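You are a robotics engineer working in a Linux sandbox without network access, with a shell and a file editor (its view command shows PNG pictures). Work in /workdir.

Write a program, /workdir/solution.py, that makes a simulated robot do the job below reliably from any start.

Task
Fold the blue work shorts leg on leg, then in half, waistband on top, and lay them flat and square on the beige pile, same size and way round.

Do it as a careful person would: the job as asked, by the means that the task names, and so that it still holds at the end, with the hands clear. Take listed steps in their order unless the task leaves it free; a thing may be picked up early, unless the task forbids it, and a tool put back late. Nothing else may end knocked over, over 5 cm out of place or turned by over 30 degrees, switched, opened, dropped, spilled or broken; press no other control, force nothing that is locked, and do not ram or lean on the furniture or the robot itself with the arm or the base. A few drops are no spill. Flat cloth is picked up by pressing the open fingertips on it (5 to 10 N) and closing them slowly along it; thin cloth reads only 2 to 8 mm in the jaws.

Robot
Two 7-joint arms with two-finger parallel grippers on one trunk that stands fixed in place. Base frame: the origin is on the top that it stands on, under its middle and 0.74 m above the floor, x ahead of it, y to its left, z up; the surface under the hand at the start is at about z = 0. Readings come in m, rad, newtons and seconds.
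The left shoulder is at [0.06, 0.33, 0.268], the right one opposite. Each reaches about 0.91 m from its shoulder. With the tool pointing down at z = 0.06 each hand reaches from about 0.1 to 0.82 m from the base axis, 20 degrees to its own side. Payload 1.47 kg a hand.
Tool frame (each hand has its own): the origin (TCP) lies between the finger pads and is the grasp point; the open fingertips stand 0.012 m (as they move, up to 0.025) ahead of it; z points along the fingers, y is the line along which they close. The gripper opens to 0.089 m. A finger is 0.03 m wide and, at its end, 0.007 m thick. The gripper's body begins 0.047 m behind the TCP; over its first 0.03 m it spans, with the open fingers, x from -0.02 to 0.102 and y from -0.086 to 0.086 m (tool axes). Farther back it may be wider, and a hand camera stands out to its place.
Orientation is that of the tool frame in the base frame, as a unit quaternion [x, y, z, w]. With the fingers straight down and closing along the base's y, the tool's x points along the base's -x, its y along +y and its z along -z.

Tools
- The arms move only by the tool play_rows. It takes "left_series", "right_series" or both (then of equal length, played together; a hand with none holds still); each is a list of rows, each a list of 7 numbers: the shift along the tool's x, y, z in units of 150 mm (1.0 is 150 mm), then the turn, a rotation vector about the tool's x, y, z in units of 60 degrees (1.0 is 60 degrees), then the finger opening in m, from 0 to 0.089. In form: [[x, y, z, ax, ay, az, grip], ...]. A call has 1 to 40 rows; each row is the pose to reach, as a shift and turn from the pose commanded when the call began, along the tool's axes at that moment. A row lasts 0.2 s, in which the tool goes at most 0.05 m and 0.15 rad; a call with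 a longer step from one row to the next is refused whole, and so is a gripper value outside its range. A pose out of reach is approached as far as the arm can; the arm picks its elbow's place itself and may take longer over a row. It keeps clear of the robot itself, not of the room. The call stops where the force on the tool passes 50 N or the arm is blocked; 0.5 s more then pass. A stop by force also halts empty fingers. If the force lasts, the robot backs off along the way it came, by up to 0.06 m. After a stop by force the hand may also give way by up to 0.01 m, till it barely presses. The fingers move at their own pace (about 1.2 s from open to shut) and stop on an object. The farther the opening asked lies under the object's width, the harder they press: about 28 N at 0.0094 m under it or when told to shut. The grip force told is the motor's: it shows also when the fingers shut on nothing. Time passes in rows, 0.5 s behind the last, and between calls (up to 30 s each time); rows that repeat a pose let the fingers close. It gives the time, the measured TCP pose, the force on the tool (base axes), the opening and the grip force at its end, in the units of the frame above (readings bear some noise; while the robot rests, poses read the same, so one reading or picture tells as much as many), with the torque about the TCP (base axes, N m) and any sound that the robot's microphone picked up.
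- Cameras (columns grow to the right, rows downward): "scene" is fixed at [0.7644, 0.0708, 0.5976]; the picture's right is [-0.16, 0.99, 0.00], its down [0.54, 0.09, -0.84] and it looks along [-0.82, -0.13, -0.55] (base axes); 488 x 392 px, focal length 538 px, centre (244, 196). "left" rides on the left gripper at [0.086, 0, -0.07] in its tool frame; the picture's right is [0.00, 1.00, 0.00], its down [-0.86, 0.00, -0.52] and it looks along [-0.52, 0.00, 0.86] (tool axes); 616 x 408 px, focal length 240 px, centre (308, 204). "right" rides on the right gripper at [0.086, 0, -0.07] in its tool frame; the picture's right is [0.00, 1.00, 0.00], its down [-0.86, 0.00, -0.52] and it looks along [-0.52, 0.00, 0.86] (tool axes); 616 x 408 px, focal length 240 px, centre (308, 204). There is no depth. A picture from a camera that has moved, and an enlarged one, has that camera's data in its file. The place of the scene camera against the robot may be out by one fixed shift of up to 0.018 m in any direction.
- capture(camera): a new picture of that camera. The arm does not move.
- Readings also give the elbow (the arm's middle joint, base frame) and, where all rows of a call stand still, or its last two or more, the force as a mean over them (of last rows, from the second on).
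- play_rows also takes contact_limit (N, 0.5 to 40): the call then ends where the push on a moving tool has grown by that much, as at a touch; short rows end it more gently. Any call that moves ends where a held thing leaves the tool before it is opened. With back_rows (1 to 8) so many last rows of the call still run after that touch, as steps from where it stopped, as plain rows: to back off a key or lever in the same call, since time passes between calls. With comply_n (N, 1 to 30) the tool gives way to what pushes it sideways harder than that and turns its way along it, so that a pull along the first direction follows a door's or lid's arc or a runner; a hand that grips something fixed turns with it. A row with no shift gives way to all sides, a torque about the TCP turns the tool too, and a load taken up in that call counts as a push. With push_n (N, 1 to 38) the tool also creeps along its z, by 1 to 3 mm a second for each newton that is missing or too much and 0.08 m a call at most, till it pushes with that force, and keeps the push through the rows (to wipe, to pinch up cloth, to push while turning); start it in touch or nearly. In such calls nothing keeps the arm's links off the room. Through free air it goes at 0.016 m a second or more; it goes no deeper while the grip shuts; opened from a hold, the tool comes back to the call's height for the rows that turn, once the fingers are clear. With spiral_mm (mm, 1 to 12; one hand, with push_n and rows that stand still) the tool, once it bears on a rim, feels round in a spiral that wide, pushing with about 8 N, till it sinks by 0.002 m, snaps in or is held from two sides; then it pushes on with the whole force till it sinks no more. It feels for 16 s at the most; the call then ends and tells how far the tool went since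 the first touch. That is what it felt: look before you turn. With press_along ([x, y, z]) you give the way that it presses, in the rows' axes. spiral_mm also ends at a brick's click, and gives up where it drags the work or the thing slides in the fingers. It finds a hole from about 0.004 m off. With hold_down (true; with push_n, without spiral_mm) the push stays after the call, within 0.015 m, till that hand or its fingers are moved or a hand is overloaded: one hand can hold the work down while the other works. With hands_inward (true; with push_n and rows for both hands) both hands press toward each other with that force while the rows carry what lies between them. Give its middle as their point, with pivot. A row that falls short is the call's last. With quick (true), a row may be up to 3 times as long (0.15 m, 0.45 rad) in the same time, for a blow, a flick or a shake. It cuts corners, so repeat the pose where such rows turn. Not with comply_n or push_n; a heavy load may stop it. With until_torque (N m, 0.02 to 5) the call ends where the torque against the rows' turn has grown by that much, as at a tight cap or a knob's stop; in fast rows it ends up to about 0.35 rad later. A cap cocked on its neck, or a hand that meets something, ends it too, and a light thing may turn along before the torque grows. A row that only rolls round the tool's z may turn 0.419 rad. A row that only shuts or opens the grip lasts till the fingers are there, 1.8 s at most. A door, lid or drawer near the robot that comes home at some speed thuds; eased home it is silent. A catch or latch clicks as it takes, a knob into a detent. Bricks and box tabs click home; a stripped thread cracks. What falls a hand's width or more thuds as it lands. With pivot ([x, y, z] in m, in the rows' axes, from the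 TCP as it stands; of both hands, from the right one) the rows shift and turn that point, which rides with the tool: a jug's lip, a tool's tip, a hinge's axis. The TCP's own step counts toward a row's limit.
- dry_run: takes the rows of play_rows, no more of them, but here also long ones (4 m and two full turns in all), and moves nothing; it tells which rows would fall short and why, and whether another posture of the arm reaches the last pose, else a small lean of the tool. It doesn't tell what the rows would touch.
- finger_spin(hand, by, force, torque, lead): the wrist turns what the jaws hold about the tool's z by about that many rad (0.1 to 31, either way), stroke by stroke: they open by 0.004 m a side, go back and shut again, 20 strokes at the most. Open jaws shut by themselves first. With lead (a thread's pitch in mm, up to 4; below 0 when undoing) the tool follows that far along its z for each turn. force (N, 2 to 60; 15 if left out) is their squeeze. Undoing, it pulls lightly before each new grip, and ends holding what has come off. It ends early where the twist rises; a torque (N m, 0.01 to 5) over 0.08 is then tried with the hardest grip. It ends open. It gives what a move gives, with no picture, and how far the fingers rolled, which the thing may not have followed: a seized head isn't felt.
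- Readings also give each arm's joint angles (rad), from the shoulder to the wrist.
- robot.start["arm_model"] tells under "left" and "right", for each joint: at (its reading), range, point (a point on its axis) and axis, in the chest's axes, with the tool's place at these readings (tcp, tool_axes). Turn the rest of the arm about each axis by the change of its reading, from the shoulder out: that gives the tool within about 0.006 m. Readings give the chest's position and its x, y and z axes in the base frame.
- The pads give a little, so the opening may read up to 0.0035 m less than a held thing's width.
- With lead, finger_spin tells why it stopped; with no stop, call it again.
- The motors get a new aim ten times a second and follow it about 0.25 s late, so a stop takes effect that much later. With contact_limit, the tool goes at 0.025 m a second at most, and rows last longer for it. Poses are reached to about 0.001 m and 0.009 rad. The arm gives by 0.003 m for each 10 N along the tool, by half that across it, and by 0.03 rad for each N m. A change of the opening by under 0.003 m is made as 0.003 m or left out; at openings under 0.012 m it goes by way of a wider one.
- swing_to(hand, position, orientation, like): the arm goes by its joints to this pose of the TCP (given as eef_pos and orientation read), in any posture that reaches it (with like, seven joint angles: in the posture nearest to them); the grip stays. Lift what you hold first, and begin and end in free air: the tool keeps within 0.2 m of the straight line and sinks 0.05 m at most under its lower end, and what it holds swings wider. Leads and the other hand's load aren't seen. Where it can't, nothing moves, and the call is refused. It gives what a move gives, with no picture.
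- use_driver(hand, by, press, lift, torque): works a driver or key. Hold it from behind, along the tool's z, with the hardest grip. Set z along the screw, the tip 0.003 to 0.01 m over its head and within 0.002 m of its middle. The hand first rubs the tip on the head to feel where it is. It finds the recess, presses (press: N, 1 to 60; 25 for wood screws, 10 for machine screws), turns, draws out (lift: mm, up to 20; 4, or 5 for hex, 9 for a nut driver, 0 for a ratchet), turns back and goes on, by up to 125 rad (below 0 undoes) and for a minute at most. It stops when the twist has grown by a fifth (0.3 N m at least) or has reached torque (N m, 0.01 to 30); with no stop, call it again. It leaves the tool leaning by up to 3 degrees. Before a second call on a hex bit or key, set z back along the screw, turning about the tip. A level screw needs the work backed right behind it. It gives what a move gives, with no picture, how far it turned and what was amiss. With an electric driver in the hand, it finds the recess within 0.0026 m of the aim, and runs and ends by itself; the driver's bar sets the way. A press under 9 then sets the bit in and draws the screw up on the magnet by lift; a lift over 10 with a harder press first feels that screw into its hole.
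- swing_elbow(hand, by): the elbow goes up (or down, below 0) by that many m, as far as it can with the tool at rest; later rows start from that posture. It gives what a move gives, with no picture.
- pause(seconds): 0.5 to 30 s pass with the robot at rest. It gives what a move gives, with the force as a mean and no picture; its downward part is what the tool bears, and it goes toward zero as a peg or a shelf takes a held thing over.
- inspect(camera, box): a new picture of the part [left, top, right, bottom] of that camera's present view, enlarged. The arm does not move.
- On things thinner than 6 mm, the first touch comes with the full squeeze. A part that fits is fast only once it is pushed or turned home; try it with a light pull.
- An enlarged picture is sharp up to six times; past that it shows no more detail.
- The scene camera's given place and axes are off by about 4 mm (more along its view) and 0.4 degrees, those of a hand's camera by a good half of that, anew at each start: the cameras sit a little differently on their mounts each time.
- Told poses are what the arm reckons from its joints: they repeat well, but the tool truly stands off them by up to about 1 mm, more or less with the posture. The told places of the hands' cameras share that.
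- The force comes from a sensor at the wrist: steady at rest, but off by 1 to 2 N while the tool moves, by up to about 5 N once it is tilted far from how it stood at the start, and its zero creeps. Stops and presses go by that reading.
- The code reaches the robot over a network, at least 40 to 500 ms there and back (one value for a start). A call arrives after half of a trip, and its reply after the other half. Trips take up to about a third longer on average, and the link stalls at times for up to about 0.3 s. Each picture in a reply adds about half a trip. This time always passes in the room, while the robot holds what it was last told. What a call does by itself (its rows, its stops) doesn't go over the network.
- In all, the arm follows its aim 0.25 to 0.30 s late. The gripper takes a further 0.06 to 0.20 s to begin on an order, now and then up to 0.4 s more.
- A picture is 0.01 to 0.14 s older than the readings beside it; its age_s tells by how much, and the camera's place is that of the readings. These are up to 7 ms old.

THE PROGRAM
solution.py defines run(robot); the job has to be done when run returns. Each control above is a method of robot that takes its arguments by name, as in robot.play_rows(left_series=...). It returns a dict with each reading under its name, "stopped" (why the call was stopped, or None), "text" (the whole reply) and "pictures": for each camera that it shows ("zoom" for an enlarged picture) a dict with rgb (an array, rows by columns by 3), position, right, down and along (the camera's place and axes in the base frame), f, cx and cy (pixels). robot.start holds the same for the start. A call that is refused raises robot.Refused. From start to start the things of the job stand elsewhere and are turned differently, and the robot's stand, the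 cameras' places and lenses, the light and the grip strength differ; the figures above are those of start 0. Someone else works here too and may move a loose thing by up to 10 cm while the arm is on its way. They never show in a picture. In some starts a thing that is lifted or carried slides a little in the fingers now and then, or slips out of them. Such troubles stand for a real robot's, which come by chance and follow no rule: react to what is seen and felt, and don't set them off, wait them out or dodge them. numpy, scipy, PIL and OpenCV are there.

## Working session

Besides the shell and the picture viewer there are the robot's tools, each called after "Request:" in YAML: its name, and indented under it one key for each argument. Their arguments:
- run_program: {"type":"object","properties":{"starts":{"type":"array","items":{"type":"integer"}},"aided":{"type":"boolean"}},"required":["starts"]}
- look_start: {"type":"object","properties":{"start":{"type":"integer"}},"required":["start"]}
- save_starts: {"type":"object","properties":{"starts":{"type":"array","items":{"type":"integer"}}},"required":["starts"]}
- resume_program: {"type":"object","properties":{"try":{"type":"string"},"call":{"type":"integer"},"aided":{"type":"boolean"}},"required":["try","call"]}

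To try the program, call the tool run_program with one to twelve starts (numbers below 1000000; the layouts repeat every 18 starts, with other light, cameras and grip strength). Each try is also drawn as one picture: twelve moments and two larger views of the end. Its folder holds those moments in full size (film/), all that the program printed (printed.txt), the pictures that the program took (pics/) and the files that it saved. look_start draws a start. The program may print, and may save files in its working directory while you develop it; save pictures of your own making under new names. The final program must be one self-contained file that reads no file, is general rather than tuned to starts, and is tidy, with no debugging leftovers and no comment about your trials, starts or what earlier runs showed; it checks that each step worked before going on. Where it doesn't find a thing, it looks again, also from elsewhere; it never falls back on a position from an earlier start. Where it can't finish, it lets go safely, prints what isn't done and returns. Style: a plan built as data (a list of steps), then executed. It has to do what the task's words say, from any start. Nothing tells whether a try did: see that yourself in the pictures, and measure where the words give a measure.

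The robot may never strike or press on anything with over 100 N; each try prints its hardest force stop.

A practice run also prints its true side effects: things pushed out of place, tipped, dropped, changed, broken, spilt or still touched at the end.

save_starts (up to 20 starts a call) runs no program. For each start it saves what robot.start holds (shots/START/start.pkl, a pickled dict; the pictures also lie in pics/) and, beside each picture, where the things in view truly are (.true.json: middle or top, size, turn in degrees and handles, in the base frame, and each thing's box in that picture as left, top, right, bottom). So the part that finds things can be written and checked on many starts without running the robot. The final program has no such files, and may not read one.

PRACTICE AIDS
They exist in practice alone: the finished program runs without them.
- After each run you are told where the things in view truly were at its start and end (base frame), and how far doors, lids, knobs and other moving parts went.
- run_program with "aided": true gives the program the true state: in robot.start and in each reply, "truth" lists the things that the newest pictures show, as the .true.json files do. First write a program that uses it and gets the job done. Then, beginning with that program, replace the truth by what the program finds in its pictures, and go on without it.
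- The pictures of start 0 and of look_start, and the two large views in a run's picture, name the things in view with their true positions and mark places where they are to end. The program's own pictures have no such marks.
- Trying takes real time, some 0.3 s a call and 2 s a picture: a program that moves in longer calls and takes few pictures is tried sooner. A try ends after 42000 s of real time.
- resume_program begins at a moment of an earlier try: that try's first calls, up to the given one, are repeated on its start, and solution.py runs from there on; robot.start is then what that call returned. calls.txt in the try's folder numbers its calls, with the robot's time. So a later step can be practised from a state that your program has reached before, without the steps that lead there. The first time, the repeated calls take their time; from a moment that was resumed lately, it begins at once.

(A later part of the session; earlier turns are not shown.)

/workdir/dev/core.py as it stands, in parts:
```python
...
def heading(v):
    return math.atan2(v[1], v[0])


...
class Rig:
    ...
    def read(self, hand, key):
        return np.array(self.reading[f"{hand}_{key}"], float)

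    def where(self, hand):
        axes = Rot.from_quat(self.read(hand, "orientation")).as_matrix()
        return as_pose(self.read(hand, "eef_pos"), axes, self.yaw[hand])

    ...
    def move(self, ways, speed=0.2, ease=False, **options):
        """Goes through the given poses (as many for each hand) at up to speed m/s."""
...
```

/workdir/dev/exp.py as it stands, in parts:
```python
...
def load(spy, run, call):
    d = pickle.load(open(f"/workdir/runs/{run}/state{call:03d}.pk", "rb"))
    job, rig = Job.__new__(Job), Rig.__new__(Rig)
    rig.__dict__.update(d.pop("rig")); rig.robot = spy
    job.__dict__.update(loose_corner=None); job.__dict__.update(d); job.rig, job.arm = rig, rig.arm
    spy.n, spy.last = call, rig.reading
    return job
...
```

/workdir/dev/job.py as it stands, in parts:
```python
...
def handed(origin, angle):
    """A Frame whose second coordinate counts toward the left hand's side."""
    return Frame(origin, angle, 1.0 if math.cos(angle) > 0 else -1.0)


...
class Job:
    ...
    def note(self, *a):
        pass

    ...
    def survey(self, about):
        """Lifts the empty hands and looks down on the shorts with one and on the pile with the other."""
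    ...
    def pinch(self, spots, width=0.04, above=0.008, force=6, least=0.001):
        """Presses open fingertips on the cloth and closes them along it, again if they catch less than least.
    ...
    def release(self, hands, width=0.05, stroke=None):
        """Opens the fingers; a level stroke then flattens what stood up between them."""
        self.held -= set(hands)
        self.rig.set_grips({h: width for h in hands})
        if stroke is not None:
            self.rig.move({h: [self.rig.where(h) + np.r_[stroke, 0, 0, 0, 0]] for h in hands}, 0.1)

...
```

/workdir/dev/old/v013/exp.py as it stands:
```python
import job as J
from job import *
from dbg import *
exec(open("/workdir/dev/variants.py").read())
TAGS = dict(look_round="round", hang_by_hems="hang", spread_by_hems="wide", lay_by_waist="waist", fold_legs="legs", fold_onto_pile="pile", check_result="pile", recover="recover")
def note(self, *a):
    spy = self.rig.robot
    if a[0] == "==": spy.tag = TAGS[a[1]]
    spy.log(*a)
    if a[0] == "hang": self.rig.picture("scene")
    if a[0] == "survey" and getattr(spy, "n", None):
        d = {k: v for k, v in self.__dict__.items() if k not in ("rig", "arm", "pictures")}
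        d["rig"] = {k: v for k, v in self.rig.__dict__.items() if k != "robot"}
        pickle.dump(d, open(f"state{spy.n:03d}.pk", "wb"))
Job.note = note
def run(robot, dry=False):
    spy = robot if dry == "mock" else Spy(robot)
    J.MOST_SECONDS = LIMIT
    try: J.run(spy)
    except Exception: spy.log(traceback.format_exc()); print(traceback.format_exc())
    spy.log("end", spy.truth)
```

View /tmp/m.png

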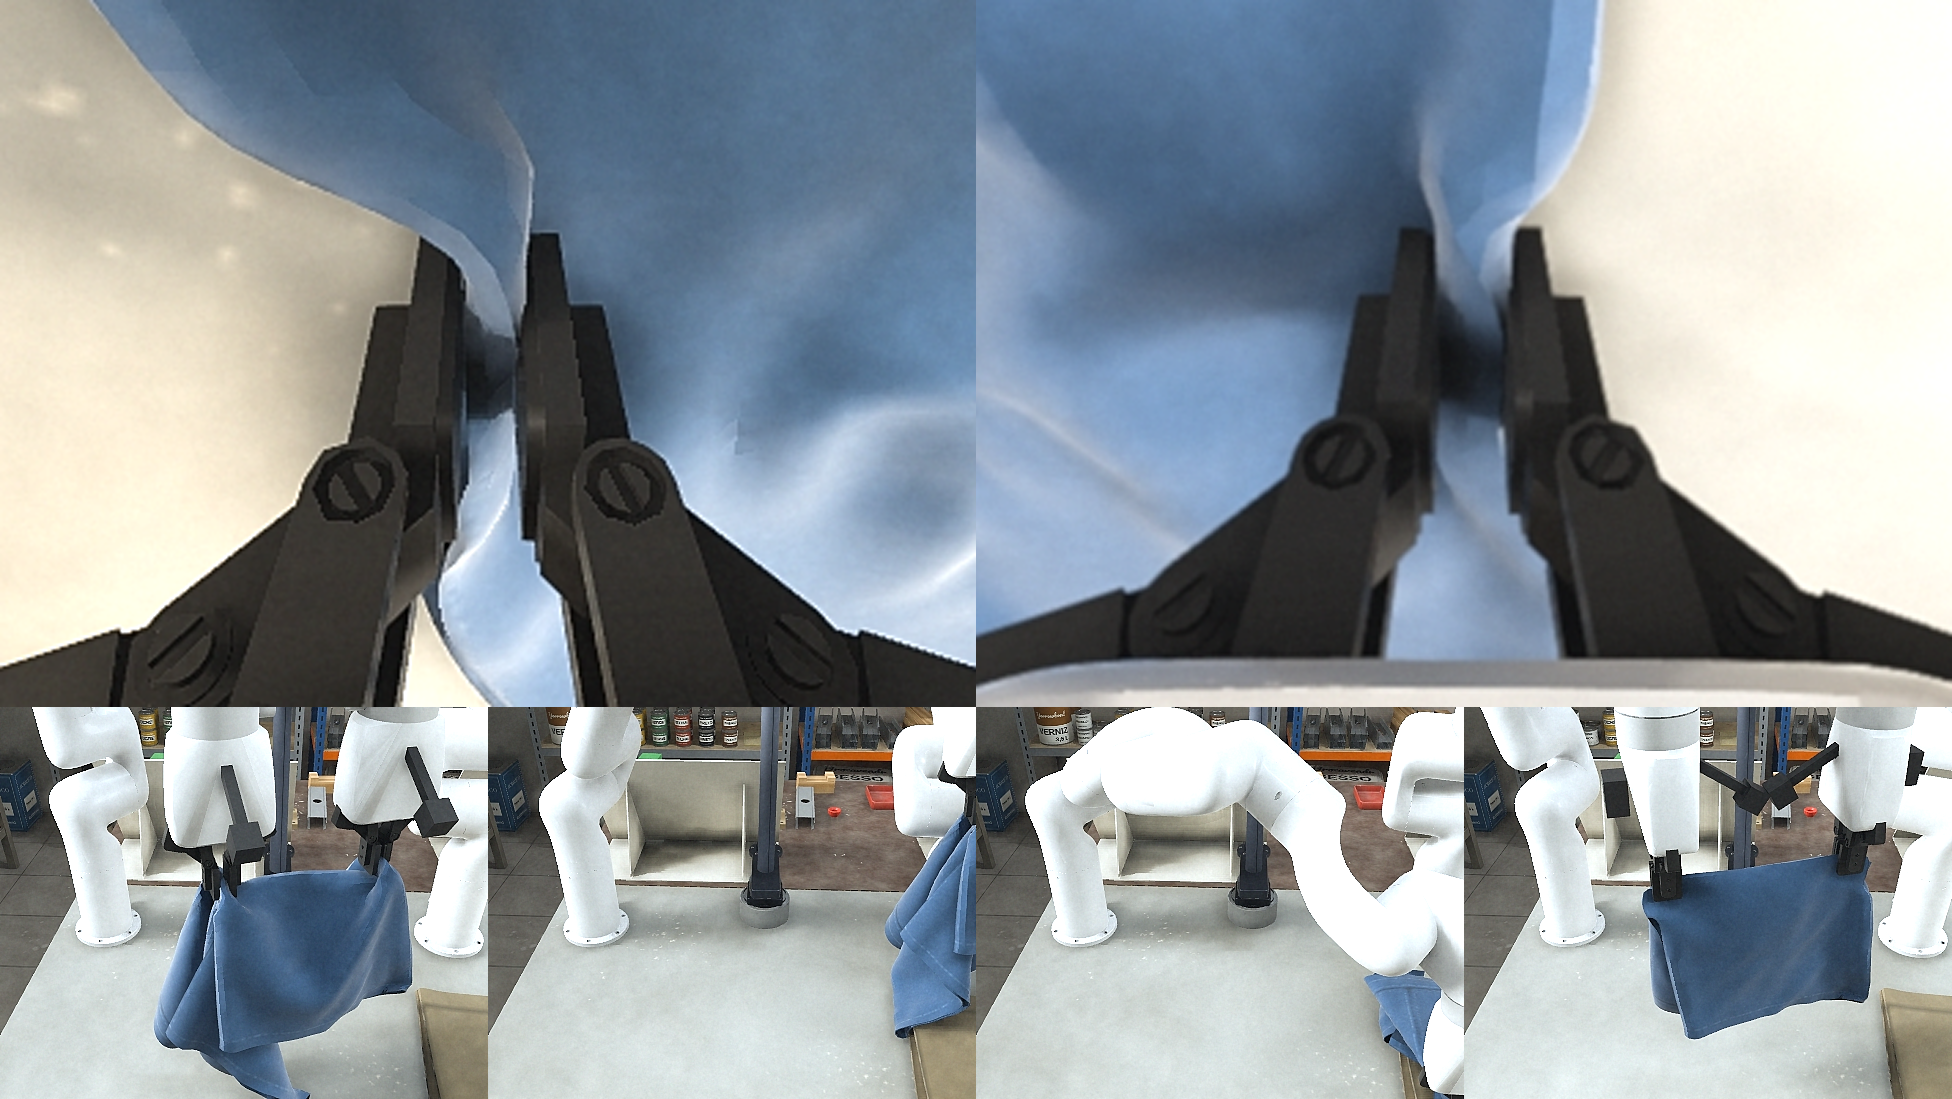

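```bash
cd /workdir; f(){ grep "\]   \. play" runs/$1/log.txt | sed -n "/^\[$2 /,/^\[$3 /p" | sed 's/q\[[^]]*\]//g' | cut -c1-200; echo; }; f 012_start127 79 85; f 013_start160 81 90; f 013_start148 171 181; f 012_start140 82 88; python3 - <<'EOF'
import glob,cv2,numpy as np
fs=['012_start127/s081_scene_pile','013_start160/s086_scene_pile','013_start148/s176_scene_pile']+[f[5:-4] for f in sorted(glob.glob('runs/012_start140/s*scene_pile.png'))]
ims=[cv2.resize(np.clip(cv2.imread(f'runs/{f}.png')*1.4,0,255).astype(np.uint8),None,fx=1.3,fy=1.3) for f in fs][:3]
cv2.imwrite('/tmp/m.png',np.hstack(ims))
EOF
```

```text
[79 t214.0]   . play_rows 5 l p[0.346 0.114 0.03 ] F[0.4, 3.6, 6.4] w0.0076  r p[ 0.407 -0.091  0.03 ] F[0.3, -2.2, 9.0] w0.0073  
[80 t217.7]   . play_rows 13 l p[0.344 0.116 0.344] F[-1.6, 5.1, -1.0] w0.0076  r p[ 0.405 -0.088  0.341] F[1.2, -5.1, -1.9] w0.0059  
[82 t222.7]   . play_rows 16 l p[0.229 0.473 0.344] F[-0.8, 1.6, -0.2] w0.0073  r p[0.206 0.264 0.333] F[0.5, -1.8, -2.1] w0.0059  
[84 t228.3]   . play_rows 19 l p[0.502 0.449 0.075] F[-1.4, -0.5, 0.1] w0.0076  r p[0.482 0.236 0.077] F[-1.1, 0.8, 1.1] w0.0053  
[85 t231.1]   . play_rows 1 l p[0.501 0.449 0.073] F[-0.1, -0.4, -0.3] w0.0496  r p[0.482 0.235 0.077] F[-0.1, 0.2, 0.0] w0.0501  

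[81 t170.3]   . play_rows 5 l p[0.393 0.119 0.028] F[0.2, -0.9, 7.3] w0.0038  r p[ 0.467 -0.104  0.029] F[-0.8, 0.0, 8.0] w0.0095  
[82 t173.3]   . play_rows 1 l p[0.393 0.118 0.029] F[0.2, -0.3, 0.0] w0.0847  
[83 t174.2]   . play_rows 1 l p[0.388 0.122 0.033] F[0.5, -1.0, 0.0] w0.0847  
[84 t179.4]   . play_rows 5 l p[0.391 0.121 0.028] F[2.1, 0.4, 8.9] w0.0112  
[85 t183.1]   . play_rows 14 l p[0.39  0.119 0.355] F[0.2, -0.5, -0.7] w0.0112  r p[ 0.465 -0.107  0.355] F[0.1, 0.0, -1.6] w0.0088  
[87 t188.2]   . play_rows 17 l p[0.238 0.487 0.349] F[0.4, -0.6, -0.9] w0.0105  r p[0.196 0.252 0.35 ] F[0.3, 0.0, -1.4] w0.0091  
[88 t192.8]   . play_rows 19 l p[0.51  0.438 0.075] F[-0.1, -0.2, 0.0] w0.0105  r p[0.468 0.205 0.074] F[-0.7, 0.1, 1.3] w0.0091  
[89 t195.1]   . play_rows 1 l p[0.51  0.438 0.075] F[-0.1, 0.1, 0.3] w0.0504  r p[0.468 0.205 0.073] F[0.6, -0.4, 0.6] w0.0497  
[90 t196.2]   . play_rows 2 l p[0.51  0.438 0.14 ] F[-0.2, -0.2, -0.3] w0.0504  r p[0.468 0.205 0.141] F[0.1, -0.9, 0.1] w0.0497  

[171 t355.0]   . play_rows 5 l p[0.53  0.005 0.028] F[-0.2, -0.3, 7.6] w0.0044  r p[ 0.486 -0.204  0.03 ] F[0.6, 0.5, 7.6] w0.0109  
[172 t358.3]   . play_rows 1 l p[0.53  0.005 0.026] F[0.0, -0.9, 0.0] w0.0853  
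[173 t359.2]   . play_rows 1 l p[0.525 0.006 0.032] F[-0.1, -0.3, 0.0] w0.0853  
[174 t367.7]   . play_rows 5 l p[0.528 0.004 0.029] F[0.4, -1.2, 10.3] w0.006  
[175 t371.2]   . play_rows 14 l p[0.527 0.006 0.353] F[-0.8, -1.5, -0.4] w0.0044  r p[ 0.482 -0.207  0.354] F[0.5, 1.0, -1.7] w0.0083  
[177 t376.7]   . play_rows 19 l p[0.218 0.369 0.347] F[-0.3, -1.3, -0.8] w0.0039  r p[0.169 0.157 0.351] F[0.5, 0.2, -1.5] w0.0083  
[179 t382.4]   . play_rows 19 l p[0.486 0.305 0.075] F[-0.7, -0.9, -0.1] w0.0044  r p[0.441 0.096 0.077] F[-0.6, 0.3, 2.1] w0.0083  
[180 t384.1]   . play_rows 1 l p[0.486 0.305 0.075] F[0.1, -0.9, -0.4] w0.0504  r p[0.44  0.095 0.076] F[0.6, -0.5, 0.3] w0.0497  
[182 t386.4]   . play_rows 2 l p[0.486 0.305 0.14 ] F[0.0, -0.3, 0.1] w0.0504  r p[0.439 0.096 0.14 ] F[0.2, -0.1, -0.2] w0.0497  
[187 t393.2]   . play_rows 1 l p[0.34  0.205 0.383] F[-0.1, -0.9, -0.4] w0.0884  r p[ 0.297 -0.221  0.589] F[0.3, 0.0, 0.4] w0.0889  
[188 t394.1]   . play_rows 1 l p[0.34  0.205 0.383] F[-0.1, -0.8, -0.3] w0.0884  r p[ 0.297 -0.221  0.589] F[0.3, 0.1, 0.2] w0.0889  

[82 t175.5]   . play_rows 5 l p[0.591 0.066 0.029] F[-5.2, -4.9, 8.1] w0.0036  r p[ 0.427 -0.084  0.031] F[5.3, 3.9, 8.1] w0.008  
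[83 t178.7]   . play_rows 13 l p[0.586 0.067 0.341] F[-6.0, -5.3, -0.8] w0.0028  r p[ 0.427 -0.082  0.34 ] F[6.5, 5.5, -1.7] w0.0052  
[85 t183.2]   . play_rows 19 l p[0.485 0.53  0.339] F[-3.6, -2.5, -0.2] w0.0028  r p[0.313 0.384 0.331] F[3.6, 2.8, -2.3] w0.004  
[87 t187.8]   . play_rows 19 l p[0.659 0.313 0.075] F[-6.8, -3.8, 0.2] w0.0028  r p[0.489 0.18  0.079] F[5.6, 6.7, 1.4] w0.004  
[88 t190.5]   . play_rows 1 l p[0.657 0.313 0.072] F[0.3, 0.0, 0.2] w0.05  r p[0.49  0.182 0.08 ] F[0.4, 0.4, -0.5] w0.0496  
```

View /tmp/m.png

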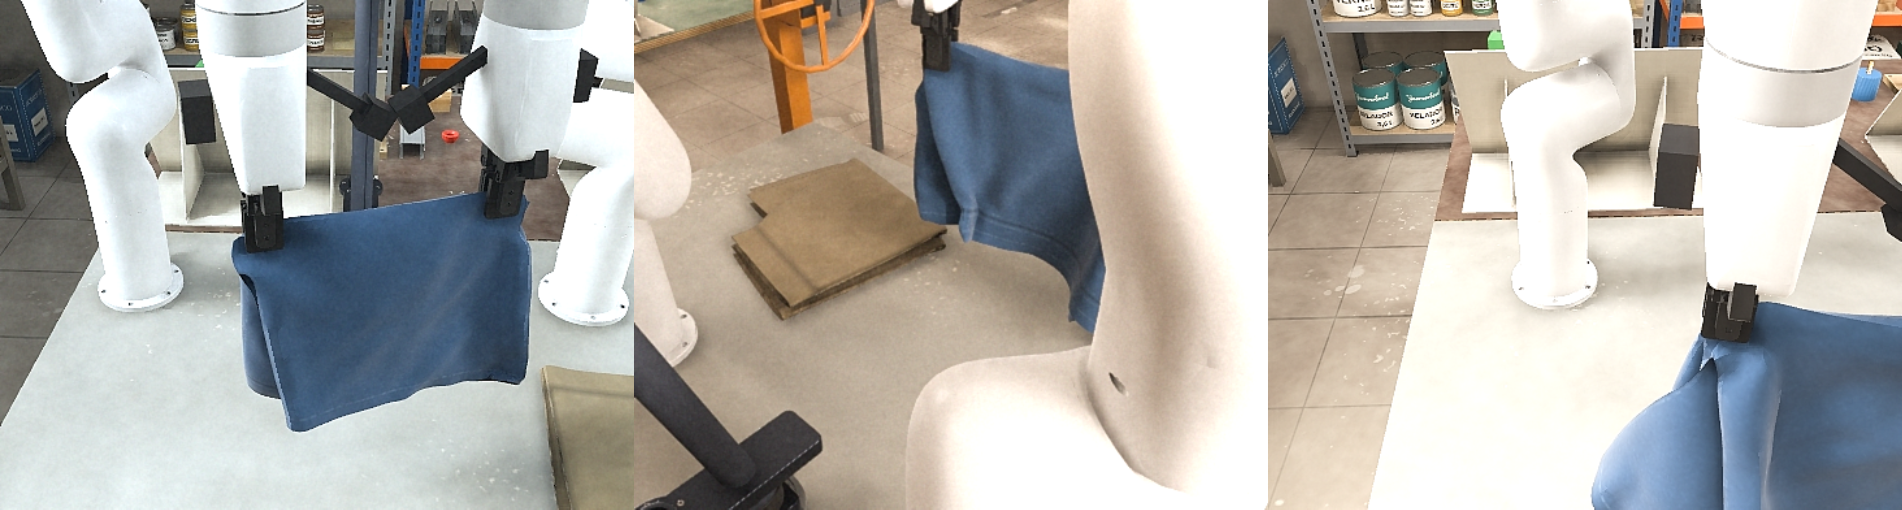

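```bash
cd /workdir; cat >> dev/trials.py <<'EOF'
def probe(self, line, width, force, inset=0.025, fold=True):
    shorts, rig = self.shorts, self.rig
    local = shorts.local(GRID[self.mask])
    edges = np.percentile(local[abs(local[:, 0] - line) < 0.015, 1], [0.5, 99.5]) + [0.02, -inset]
    self.note("probe", line, width, force, inset, edges)
    here, half = handed(shorts.at((line, edges.mean())), shorts.angle), np.ptp(edges) / 2
    spots = {h: (here.at((0.0, s * half)), heading(here.across)) for h, s in SIDE.items() if fold or h == "left"}
    self.pinch(spots, width, 0.008, force)
    low = {h: rig.where(h) for h in spots}
    rig.move({h: [p + [0, 0, 0.1, 0, 0, 0]] for h, p in low.items()}, 0.15)
    self.note("hang", {h: 1000 * rig.read(h, "width") for h in spots})
    rig.move({h: [p + [0, 0, 0.012, 0, 0, 0]] for h, p in low.items()}, 0.2)
    self.release(spots, width)
    rig.move({h: [p + [0, 0, 0.08, 0, 0, 0]] for h, p in low.items()}, 0.3)
EOF
cat > dev/queue/127_b.py <<'EOF'
import trials
job = load(spy, "012_start127", 76)
trials.probe(job, 0.262, 0.07, 8, 0.035)
trials.probe(job, 0.15, 0.085, 8, 0.025, fold=False)
trials.probe(job, 0.37, 0.07, 12, 0.03, fold=False)
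job.survey(job.shorts.at((0.2, 0.1)))
EOF
```

```text
(no output)
```

Request:
resume_program:
  try: "012_start127"
  call: 76
  aided: true

```text
start 127: the program ran to its end; ended at 263 s after 29 calls; force stops 0; side effects: none; picture: runs/015_start127/film.png
truly, at the start (base frame, m): blue work shorts middle [0.359, -0.054, 0.027], its own corners (two of the hem, then the upper outer ends) [[0.335, -0.002, 0.001], [0.289, -0.118, 0.001], [0.31, -0.064, 0.013], [0.279, -0.017, 0.001]], the middle of its top edge [0.278, -0.172, 0.034], 24% lying open
truly, at the end (base frame, m): blue work shorts middle [0.361, 0.023, 0.013], its own corners (two of the hem, then the upper outer ends) [[0.482, 0.18, 0.015], [0.494, 0.191, 0.001], [0.199, 0.062, 0.016], [0.193, 0.046, 0.028]], the middle of its top edge [0.166, -0.119, 0.012], 39% lying open; folded beige work shorts middle [0.38, 0.379, 0.024], turned 85.0 degrees; folded beige work shorts middle [0.388, 0.373, 0.008], turned 82.0 degrees
```

```bash
cd /workdir; ls runs | tail -3; grep "probe\|pinch\|hang\|pic\|Trace\|Error" runs/015*/log.txt | cut -c1-300; python3 - <<'EOF'
import glob,cv2,numpy as np
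ims=[np.clip(cv2.imread(f)*1.4,0,255).astype(np.uint8) for f in sorted(glob.glob('runs/015*/s*scene*.png'))]
cv2.imwrite('/tmp/m.png',cv2.resize(np.hstack(ims),None,fx=1.3,fy=1.3))
EOF
```

```text
013_start160
014_start127
015_start127
trials.probe(job, 0.262, 0.07, 8, 0.035)
trials.probe(job, 0.15, 0.085, 8, 0.025, fold=False)
trials.probe(job, 0.37, 0.07, 12, 0.03, fold=False)
[76 t199.1] probe 0.262 0.07 8 0.035 [0.027 0.226]
[79 t209.3] pinch {'left': (array([0.361, 0.104, 0.03 ]), array([ 0.7, -0.2,  8.2]), np.float64(12.9)), 'right': (array([ 0.426, -0.082,  0.03 ]), array([0.7, 1.4, 9.2]), np.float64(10.9))}
[80 t211.1] hang {'left': np.float64(12.3), 'right': np.float64(10.1)}
[81 t211.1] pic s081_scene_ {'own_corners': [[0.49, 0.185, 0.022], [0.495, 0.2, 0.002], [0.209, 0.009, 0.023], [0.215, 0.015, 0.033]], 'neck': [0.234, -0.158, 0.022], 'lies_open': 0.34, 'top_z': 0.131}
[84 t219.4] probe 0.15 0.085 8 0.025 [0.022 0.213]
[87 t228.8] pinch {'left': (array([0.258, 0.052, 0.03 ]), array([ 1.5, -2.1,  6.7]), np.float64(4.8))}
[88 t230.7] hang {'left': np.float64(4.5)}
[89 t230.7] pic s089_scene_ {'own_corners': [[0.485, 0.185, 0.023], [0.494, 0.2, 0.004], [0.227, 0.063, 0.074], [0.217, 0.054, 0.093]], 'neck': [0.171, -0.084, 0.011], 'lies_open': 0.34, 'top_z': 0.127}
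[92 t237.1] probe 0.37 0.07 12 0.03 [0.052 0.254]
[95 t244.7] pinch {'left': (array([0.454, 0.166, 0.03 ]), array([-0.4, -1.1, 12.3]), np.float64(9.5))}
[96 t246.5] hang {'left': np.float64(9.2)}
[97 t246.5] pic s097_scene_ {'own_corners': [[0.455, 0.171, 0.097], [0.463, 0.18, 0.067], [0.199, 0.062, 0.016], [0.193, 0.046, 0.028]], 'neck': [0.166, -0.119, 0.013], 'lies_open': 0.37, 'top_z': 0.131}
[104 t261.4] pic s104_right_ {'own_corners': [[0.482, 0.18, 0.015], [0.494, 0.191, 0.001], [0.199, 0.062, 0.016], [0.193, 0.046, 0.028]], 'neck': [0.166, -0.119, 0.012], 'lies_open': 0.39, 'top_z': 0.054}
[105 t261.4] pic s105_left_ {'own_corners': [[0.482, 0.18, 0.015], [0.494, 0.191, 0.001], [0.199, 0.062, 0.016], [0.193, 0.046, 0.028]], 'neck': [0.166, -0.119, 0.012], 'lies_open': 0.39, 'top_z': 0.054}
```

View /tmp/m.png

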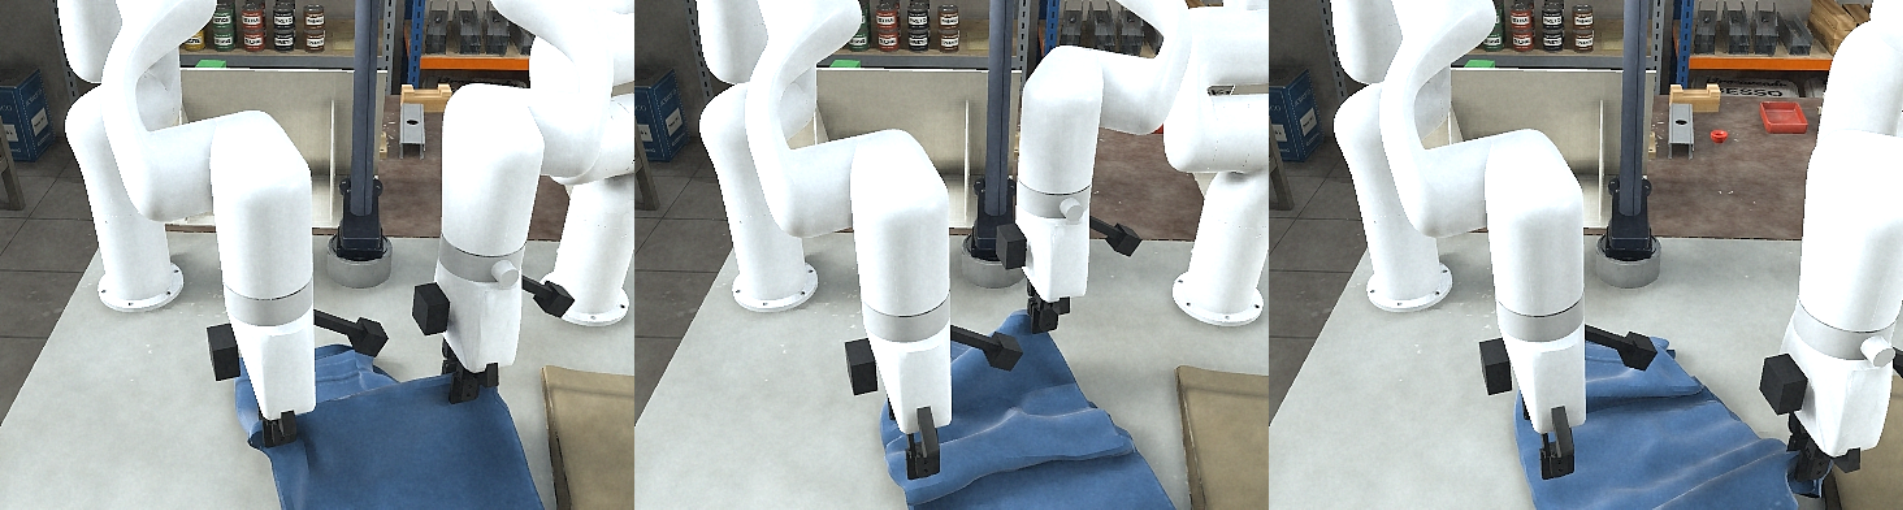

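```bash
cd /workdir; sed -n '/^\[5[4-9] /p;/^\[6[01] /p' runs/013_start151/log.txt | cut -c1-420; echo; sed -n '/^\[7[7-9] /p;/^\[8[0-6] /p' runs/013_start148/log.txt | grep -v "joints allow[^|]*$" | cut -c1-300; echo;  sed -n '/^\[[7-9] /p;/^\[1[0-3] /p' runs/013_start144/log.txt | grep -v "joints allow[^|]*$" | cut -c1-300; echo; grep -h "round\|place" runs/013_start146/log.txt runs/012_start140/log.txt runs/013_start144/log.txt | grep -v pic | cut -c1-250; grep -h "leant\|blocked" runs/01[0-3]*/log.txt | cut -c1-20,100-260 | head -30
```

```text
[54 t96.3]   . swing_to  r p[0.11  0.001 0.199] F[-0.1, -0.1, 0.1] w0.0888 q[ 1.39 -0.43  0.04  2.54  0.01  1.03 -0.01] 
[54 t96.3]   .. hardest press of base, trunk or arm so far: 51 N
[55 t97.3]   . play_rows 2 r p[ 0.11  -0.001  0.101] F[-0.3, 0.1, 0.0] w0.05 q[ 1.36 -0.24  0.06  2.7   0.02  0.68 -0.02] 
[55 t97.3]   .. right joints allow a turn about the tool's z of: [3.84, -3.142] | hardest press of base, trunk or arm so far: 51 N
[56 t98.6]   . play_rows 3 r p[0.11  0.001 0.041] F[-0.1, 0.2, 0.3] w0.05 q[ 1.35 -0.04  0.07  2.74  0.    0.44 -0.  ] 
[56 t98.6]   .. right joints allow a turn about the tool's z of: [2.967, -1.396] | hardest press of base, trunk or arm so far: 51 N
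[57 t102.8]   . play_rows 5 r p[0.11  0.001 0.027] F[0.2, -0.2, 5.3] w0.0 q[ 1.35  0.01  0.08  2.74 -0.    0.38  0.  ] 
[57 t102.8]   .. right joints allow a turn about the tool's z of: [2.967, -1.222] | hardest press of base, trunk or arm so far: 51 N
[57 t102.8] pinch {'right': (array([0.11 , 0.001, 0.027]), array([ 0.2, -0.2,  5.3]), np.float64(0.0))}
[58 t105.1]   . play_rows 1 r p[0.111 0.001 0.027] F[-0.1, 0.0, 0.4] w0.0644 q[ 1.34  0.01  0.08  2.74 -0.    0.38  0.  ] 
[58 t105.1]   .. right joints allow a turn about the tool's z of: [2.967, -1.222] | hardest press of base, trunk or arm so far: 51 N
[59 t105.9]   . play_rows 1 r p[ 0.11  -0.001  0.038] F[0.1, -0.1, 0.2] w0.0644 q[ 1.34 -0.03  0.08  2.74  0.02  0.44 -0.02] 
[59 t105.9]   .. right joints allow a turn about the tool's z of: [2.967, -1.222] | hardest press of base, trunk or arm so far: 51 N
[60 t106.8]   . play_rows 5 r p[ 0.109 -0.001  0.036] F[0.1, 0.0, 0.1] w0.0644 q[ 1.34 -0.03  0.08  2.74  0.02  0.44 -0.02] 
[60 t106.8]   .. right hand out of reach, approached as far as the arm can: row 1 (row 1: the arm would meet the robot's body; short by 0.0 m and 0.0 rad) | right joints allow a turn about the tool's z of: [2.793, 0.0] | hardest press of base, trunk or arm so far: 51 N
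[60 t106.8] pinch {'right': (array([ 0.109, -0.001,  0.036]), array([0.1, 0. , 0.1]), np.float64(64.4))}
[61 t111.4]   . play_rows 20 r p[ 0.412 -0.265  0.862] F[1.9, -3.2, 0.0] w0.0 q[ 0.82 -0.41 -0.22  1.07 -0.46  1.26  0.21] 
[61 t111.4]   .. right joints allow a turn about the tool's z of: [3.142, -3.491] | hardest press of base, trunk or arm so far: 51 N
[61 t111.4] TROUBLE the cloth slipped out
[61 t111.4] == recover

[77 t153.2]   . swing_to  r p[ 0.56  -0.479  0.201] F[0.5, -0.1, 0.1] w0.0889 q[-0.27  0.2  -0.02  1.88  0.01  1.07 -0.01] 
[78 t155.1]   . play_rows 2 r p[ 0.56  -0.482  0.099] F[0.4, -0.1, 0.4] w0.0497 q[-0.27  0.34 -0.03  2.    0.01  0.8   0.  ] 
[79 t156.2]   . play_rows 2 r p[ 0.56  -0.479  0.04 ] F[0.4, -0.2, 0.4] w0.0499 q[-0.27  0.45 -0.02  2.03  0.02  0.66 -0.02] 
[80 t158.7]   . play_rows 5 r p[ 0.56  -0.479  0.032] F[0.3, 0.1, 0.4] w0.0 q[-0.27  0.47 -0.02  2.03  0.02  0.65 -0.02] 
[80 t158.7] pinch {'right': (array([ 0.56 , -0.479,  0.032]), array([0.3, 0.1, 0.4]), np.float64(0.0))}
[81 t160.5]   . play_rows 1 r p[ 0.56  -0.479  0.032] F[0.2, -0.4, 0.3] w0.0645 q[-0.27  0.47 -0.02  2.03  0.02  0.64 -0.02] 
[82 t161.4]   . play_rows 1 r p[ 0.56 -0.48  0.04] F[-0.2, -0.3, 0.0] w0.0645 q[-0.26  0.45 -0.03  2.04  0.01  0.66 -0.01] 
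[83 t173.1]   . play_rows 5 r p[ 0.562 -0.48   0.027] F[-1.3, 1.9, 8.4] w0.0 q[-0.27  0.48 -0.02  2.03  0.02  0.63 -0.02] 
[83 t173.1] pinch {'right': (array([ 0.562, -0.48 ,  0.027]), array([-1.3,  1.9,  8.4]), np.float64(0.0))}
[84 t175.8]   . play_rows 1 r p[ 0.561 -0.48   0.027] F[0.0, -0.2, 0.1] w0.0796 q[-0.27  0.48 -0.02  2.03  0.02  0.63 -0.02] 
[85 t176.7]   . play_rows 1 r p[ 0.558 -0.481  0.036] F[0.4, -0.2, 0.3] w0.0796 q[-0.26  0.45 -0.03  2.04  0.01  0.65 -0.01] 
[86 t181.0]   . play_rows 5 r p[ 0.56  -0.48   0.027] F[0.6, 1.8, 7.8] w0.0036 q[-0.27  0.47 -0.02  2.04  0.02  0.62 -0.01] 
[86 t181.0] pinch {'right': (array([ 0.56 , -0.48 ,  0.027]), array([0.6, 1.8, 7.8]), np.float64(3.6))}

[7 t16.6]   . swing_to  l p[ 0.337 -0.126  0.2  ] F[0.2, 0.3, 0.1] w0.0887 q[ 0.98  0.24  0.04  1.83 -0.01  1.08  0.  ] 
[8 t18.1]   . play_rows 2 l p[ 0.338 -0.124  0.1  ] F[0.1, 0.2, -0.3] w0.05 q[ 0.98  0.36  0.05  1.96 -0.03  0.82  0.02] 
[9 t19.5]   . play_rows 2 l p[ 0.337 -0.125  0.04 ] F[-0.3, 0.0, 0.0] w0.05 q[ 0.97  0.48  0.06  1.98 -0.04  0.69  0.02] 
[10 t24.0]   . play_rows 5 l p[ 0.337 -0.127  0.029] F[-1.9, -0.2, 6.6] w0.0 q[ 0.97  0.5   0.06  1.99 -0.04  0.65  0.02] 
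[10 t24.0] pinch {'left': (array([ 0.337, -0.127,  0.029]), array([-1.9, -0.2,  6.6]), np.float64(0.0))}
[11 t26.8]   . play_rows 1 l p[ 0.337 -0.127  0.029] F[0.2, 0.2, 0.4] w0.0648 q[ 0.97  0.5   0.06  1.99 -0.04  0.64  0.03] 
[12 t27.9]   . play_rows 1 l p[ 0.338 -0.123  0.036] F[0.3, -0.1, 0.0] w0.0648 q[ 0.97  0.48  0.05  1.98 -0.04  0.68  0.03] 
[13 t32.2]   . play_rows 5 l p[ 0.341 -0.124  0.03 ] F[1.2, 0.9, 7.8] w0.004 q[ 0.97  0.5   0.05  1.98 -0.05  0.66  0.04] 
[13 t32.2] pinch {'left': (array([ 0.341, -0.124,  0.03 ]), array([1.2, 0.9, 7.8]), np.float64(4.0))}

[0 t0.0] == look_round
[4 t8.2] round [0.263 0.114] [0.69  1.103] [0.29  0.262] -0.4816280132665831 1.0 [ 0.351 -0.009] {}
[29 t64.1] place -0.31735420279211024 [0.145 0.18 ] 0.0
[67 t142.7] place -0.31735420279211024 [0.145 0.18 ] 0.0
[0 t0.0] == round
[4 t7.5] round [0.271 0.119] [0.69  1.103] [0.307 0.344] -0.879825036047567 1.0 [ 0.347 -0.01 ] {}
[28 t60.6] place -0.26294792707855347 [0.145 0.18 ] 0.0
[43 t89.9] place 0.3057186591395751 [0.235 0.06 ] -0.6981317007977318
[0 t0.0] == look_round
[4 t8.4] round [ 0.293 -0.165] [0.69 1.11] [ 0.458 -0.242] 3.0958244785515054 1.0 [0.36 0.08] {}
[42 t95.3] place 0.588034290908493 [0.235 0.12 ] 0.0
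[57 t130.7] place 0.4497757690112866 [0.61 0.12] 3.316125578789226
[80 t181.7] place 0.4497757690112866 [0.61 0.12] 3.316125578789226
[1 t2.6]   . swing_t8  1.42 -1.18] stopped (left hand): the arm was blocked (forearm on something outside); the commanded pose is now the measured one
[1 t2.6]   .. the lem so far: 97 N
[2 t5.9]   .. the le so far: 97 N
[5 t8.2]   . swing_t0.08  1.43 -1.12] stopped (left hand): the arm was blocked (forearm on something outside); the commanded pose is now the measured one
[5 t8.2]   .. the le so far: 97 N
[6 t10.0]   .. the lm so far: 97 N
[122 t251.4]   . pla37  1.93  0.42  0.88  2.09] r p[ 0.221 -0.283  0.104] F[-0.5, -0.2, 0.6] w0.0564 q[ 0.31 -0.76 -0.09  3.01 -0.02  1.13  0.91] stopped in row 1 (left hand): the a
[122 t251.4] TROUBLE commanded pose is now the measured one
[1 t2.1]   . swing_t0.01  1.46 -1.49] stopped (left hand): the arm was blocked (forearm on something outside); the commanded pose is now the measured one
[1 t2.1]   .. the le so far: 60 N
[2 t5.4]   .. the le so far: 60 N
[5 t8.1]   . swing_t0.02  1.46 -1.42] stopped (left hand): the arm was blocked (forearm on something outside); the commanded pose is now the measured one
[5 t8.1]   .. the le so far: 60 N
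[6 t10.1]   .. the l so far: 60 N
[72 t152.7]   . play1.11  0.01  1.6   0.48] r p[ 0.603 -0.151  0.429] F[-0.1, 2.2, -0.9] w0.0032 q[ 0.46  0.3  -0.19  1.12  0.05  1.59  1.09] stopped in row 7 (left hand): the arm w
[72 t152.7]   .. lefow a turn about the tool's z of: [1.92, -4.189] | the left wrist leant on something, up to 27 N | stopped in row 7 (left hand): the arm was blocked (hand on some
[72 t152.7] TROUBLE the commanded pose is now the measured one
[73 t154.9]   .. lefeant on something, up to 11 N
[74 t159.2]   .. rigleant on something, up to 5 N
[75 t160.6]   . play.15  0.37  1.74  0.73] stopped in row 4 (left hand): the arm was blocked; the commanded pose is now the measured one
[75 t160.6]   .. lefant on something, up to 17 N | stopped in row 4 (left hand): the arm was blocked; the commanded pose is now the measured one
[75 t160.6] TROUBLE e measured one
[76 t161.5]   .. lefant on something, up to 10 N
[77 t162.9]   . play11  1.12  0.1   0.99 -0.05] stopped in row 3 (left hand): the arm was blocked; the commanded pose is now the measured one
[77 t162.9]   .. rigleant on something, up to 27 N | stopped in row 3 (left hand): the arm was blocked; the commanded pose is now the measured one
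[77 t162.9] TROUBLE e measured one
[80 t166.3]   . play7  0.47  1.76  0.8 ] stopped in row 3 (left hand): the arm was blocked; the commanded pose is now the measured one
[80 t166.3]   .. lefant on something, up to 21 N | stopped in row 3 (left hand): the arm was blocked; the commanded pose is now the measured one
[80 t166.3] TROUBLE e measured one
[81 t167.2]   .. lefant on something, up to 13 N
```

```bash
cd /workdir; for r in runs/01[1-3]*; do python3 - $r <<'EOF'
import sys,re
r=sys.argv[1]; out=[]; cur=None; took=None
for l in open(r+'/log.txt'):
    p=l.split()
    if len(p)<3: continue
    if p[2]=='took': took=p[3]
    if p[2]=='span': span=float(p[3])
    if p[2]=='==' and p[3] in('wide','spread_by_hems'): cur=[f"{r[5:]} took {took} span {span:.3f}"] if took else None
    if cur and p[2]=='stretch': cur.append(f"{float(p[3]):.3f}:{float(p[4]):.1f}")
    if cur and p[2]=='pic' and 'wide' in p[3]:
        m=re.search(r"'lies_open': ([\d.]+)",l)
        if m: print(*cur,'open',m.group(1),p[3]); cur=None
EOF
done
```

```text
011_start21 took 0.0036 span 0.635 0.280:0.8 0.293:1.4 0.305:2.0 0.318:3.1 open 0.7 s049_right_wide
011_start43 took 0.0032 span 0.509 0.217:1.2 0.230:1.9 0.242:2.1 0.255:3.7 open 0.46 s065_right_wide
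011_start55 took 0.0047 span 0.513 0.219:1.0 0.232:1.6 0.244:2.5 0.257:5.1 open 0.45 s062_right_wide
011_start76 took 0.0048 span 0.641 0.283:0.8 0.296:1.3 0.308:1.7 0.321:2.7 open 0.71 s046_right_wide
011_start90 took 0.0017 span 0.490 0.208:1.1 0.220:1.6 0.233:3.2 open 0.35 s040_left_wide
012_start126 took 2.4 span 0.636 0.298:1.9 0.308:2.1 0.318:2.5 open 0.6 s081_left_wide
012_start127 took 3.6 span 0.642 0.301:1.8 0.311:2.4 0.321:3.5 open 0.71 s039_right_wide
012_start129 took 3.2 span 0.654 0.307:1.5 0.317:1.8 0.327:3.1 open 0.44 s065_right_wide
012_start130 took 2.4 span 0.655 0.308:1.4 0.318:1.9 0.328:3.1 open 0.42 s067_right_wide
012_start133 took 2.1 span 0.655 0.307:1.7 0.317:2.2 0.327:2.8 open 0.72 s044_right_wide
012_start133 took 1.6 span 0.639 0.299:1.4 0.309:1.9 0.319:2.6 open 0.59 s076_right_wide
012_start140 took 3.2 span 0.644 0.302:1.4 0.312:1.5 0.322:2.5 open 0.72 s039_right_wide
013_start144 took 3.6 span 0.640 0.300:1.6 0.310:2.1 0.320:2.9 open 0.74 s053_left_wide
013_start146 took 3.2 span 0.648 0.304:1.2 0.314:1.9 0.324:2.6 open 0.43 s040_right_wide
013_start147 took 3.6 span 0.639 0.299:2.6 open 0.33 s044_right_wide
013_start147 took 3.3 span 0.660 0.310:1.8 0.320:2.5 0.330:3.2 open 0.7 s076_right_wide
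013_start148 took 4.4 span 0.639 0.300:2.2 0.310:3.0 open 0.65 s044_right_wide
013_start148 took 2.3 span 0.651 0.305:1.9 0.315:2.2 0.325:3.0 open 0.77 s123_right_wide
013_start151 took 3.6 span 0.643 0.301:1.3 0.311:1.5 0.321:1.4 0.331:2.3 0.341:3.2 open 0.75 s047_right_wide
013_start160 took 2.4 span 0.635 0.297:1.1 0.307:2.0 0.317:2.8 open 0.69 s039_right_wide
```

```bash
cd /workdir; for r in runs/01[2-5]*; do n=$(grep -n -m1 "hardest press\|leant\|touch" $r/log.txt | cut -d: -f1); if [ -n "$n" ]; then echo == $r; sed -n "$((n>6?n-6:1)),${n}p" $r/log.txt | cut -c1-330; fi; done; grep -h "force stop\|side eff\|hardest" runs/013*/printed.txt | head
```

```text
== runs/012_start133
[0 t0.0] variant {'fold_width': 0.065, 'fold_inset': 0.026, 'fold_sweep': 0.04}
[0 t0.0] == round
[1 t2.1]   . swing_to  l p[0.447 0.06  0.402] F[0.5, 0.3, -0.6] w0.0888 q[ 0.38 -0.09  0.22  1.66  0.01  1.46 -1.49] stopped (left hand): the arm was blocked (forearm on something outside); the commanded pose is now the measured one
[1 t2.1]   .. the left forearm leant on something, up to 74 N | hardest press of base, trunk or arm so far: 60 N
== runs/013_start146
[70 t149.4]   .. left joints allow a turn about the tool's z of: [3.491, -2.793] | right joints allow a turn about the tool's z of: [1.745, -4.538]
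[70 t149.4] stretch 0.32361454179936455 2.0
[71 t150.4]   . play_rows 1 l p[0.384 0.513 0.46 ] F[0.2, -2.7, -1.4] w0.0032 q[-0.36 -0.26 -0.12  1.63 -0.03  1.77  0.31] r p[ 0.385 -0.153  0.459] F[-0.1, 2.8, -0.8] w0.0032 q[ 0.61 -0.27 -0.09  1.65 -0.02  1.76  1.32] 
[71 t150.4]   .. left joints allow a turn about the tool's z of: [3.491, -2.793] | right joints allow a turn about the tool's z of: [1.745, -4.538]
[71 t150.4] stretch 0.33361454179936456 2.75
[72 t152.7]   . play_rows 7 l p[0.603 0.508 0.428] F[0.2, -2.2, -1.6] w0.0032 q[-0.28  0.3  -0.05  1.11  0.01  1.6   0.48] r p[ 0.603 -0.151  0.429] F[-0.1, 2.2, -0.9] w0.0032 q[ 0.46  0.3  -0.19  1.12  0.05  1.59  1.09] stopped in row 7 (left hand): the arm was blocked (hand on something outside); the commanded pose is now the 
[72 t152.7]   .. left joints allow a turn about the tool's z of: [3.665, -2.618] | right joints allow a turn about the tool's z of: [1.92, -4.189] | the left wrist leant on something, up to 27 N | stopped in row 7 (left hand): the arm was blocked (hand on something outside); the commanded pose is now the measured one
== runs/013_start151
[0 t0.0] == look_round
[1 t2.2]   . swing_to  l p[0.452 0.064 0.373] F[0.5, 0.0, 0.1] w0.0888 q[ 0.39 -0.1   0.19  1.76  0.02  1.37 -1.5 ] stopped (left hand): the arm was blocked (forearm on something outside); the commanded pose is now the measured one
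[1 t2.2]   .. the left forearm leant on something, up to 65 N | hardest press of base, trunk or arm so far: 51 N
```

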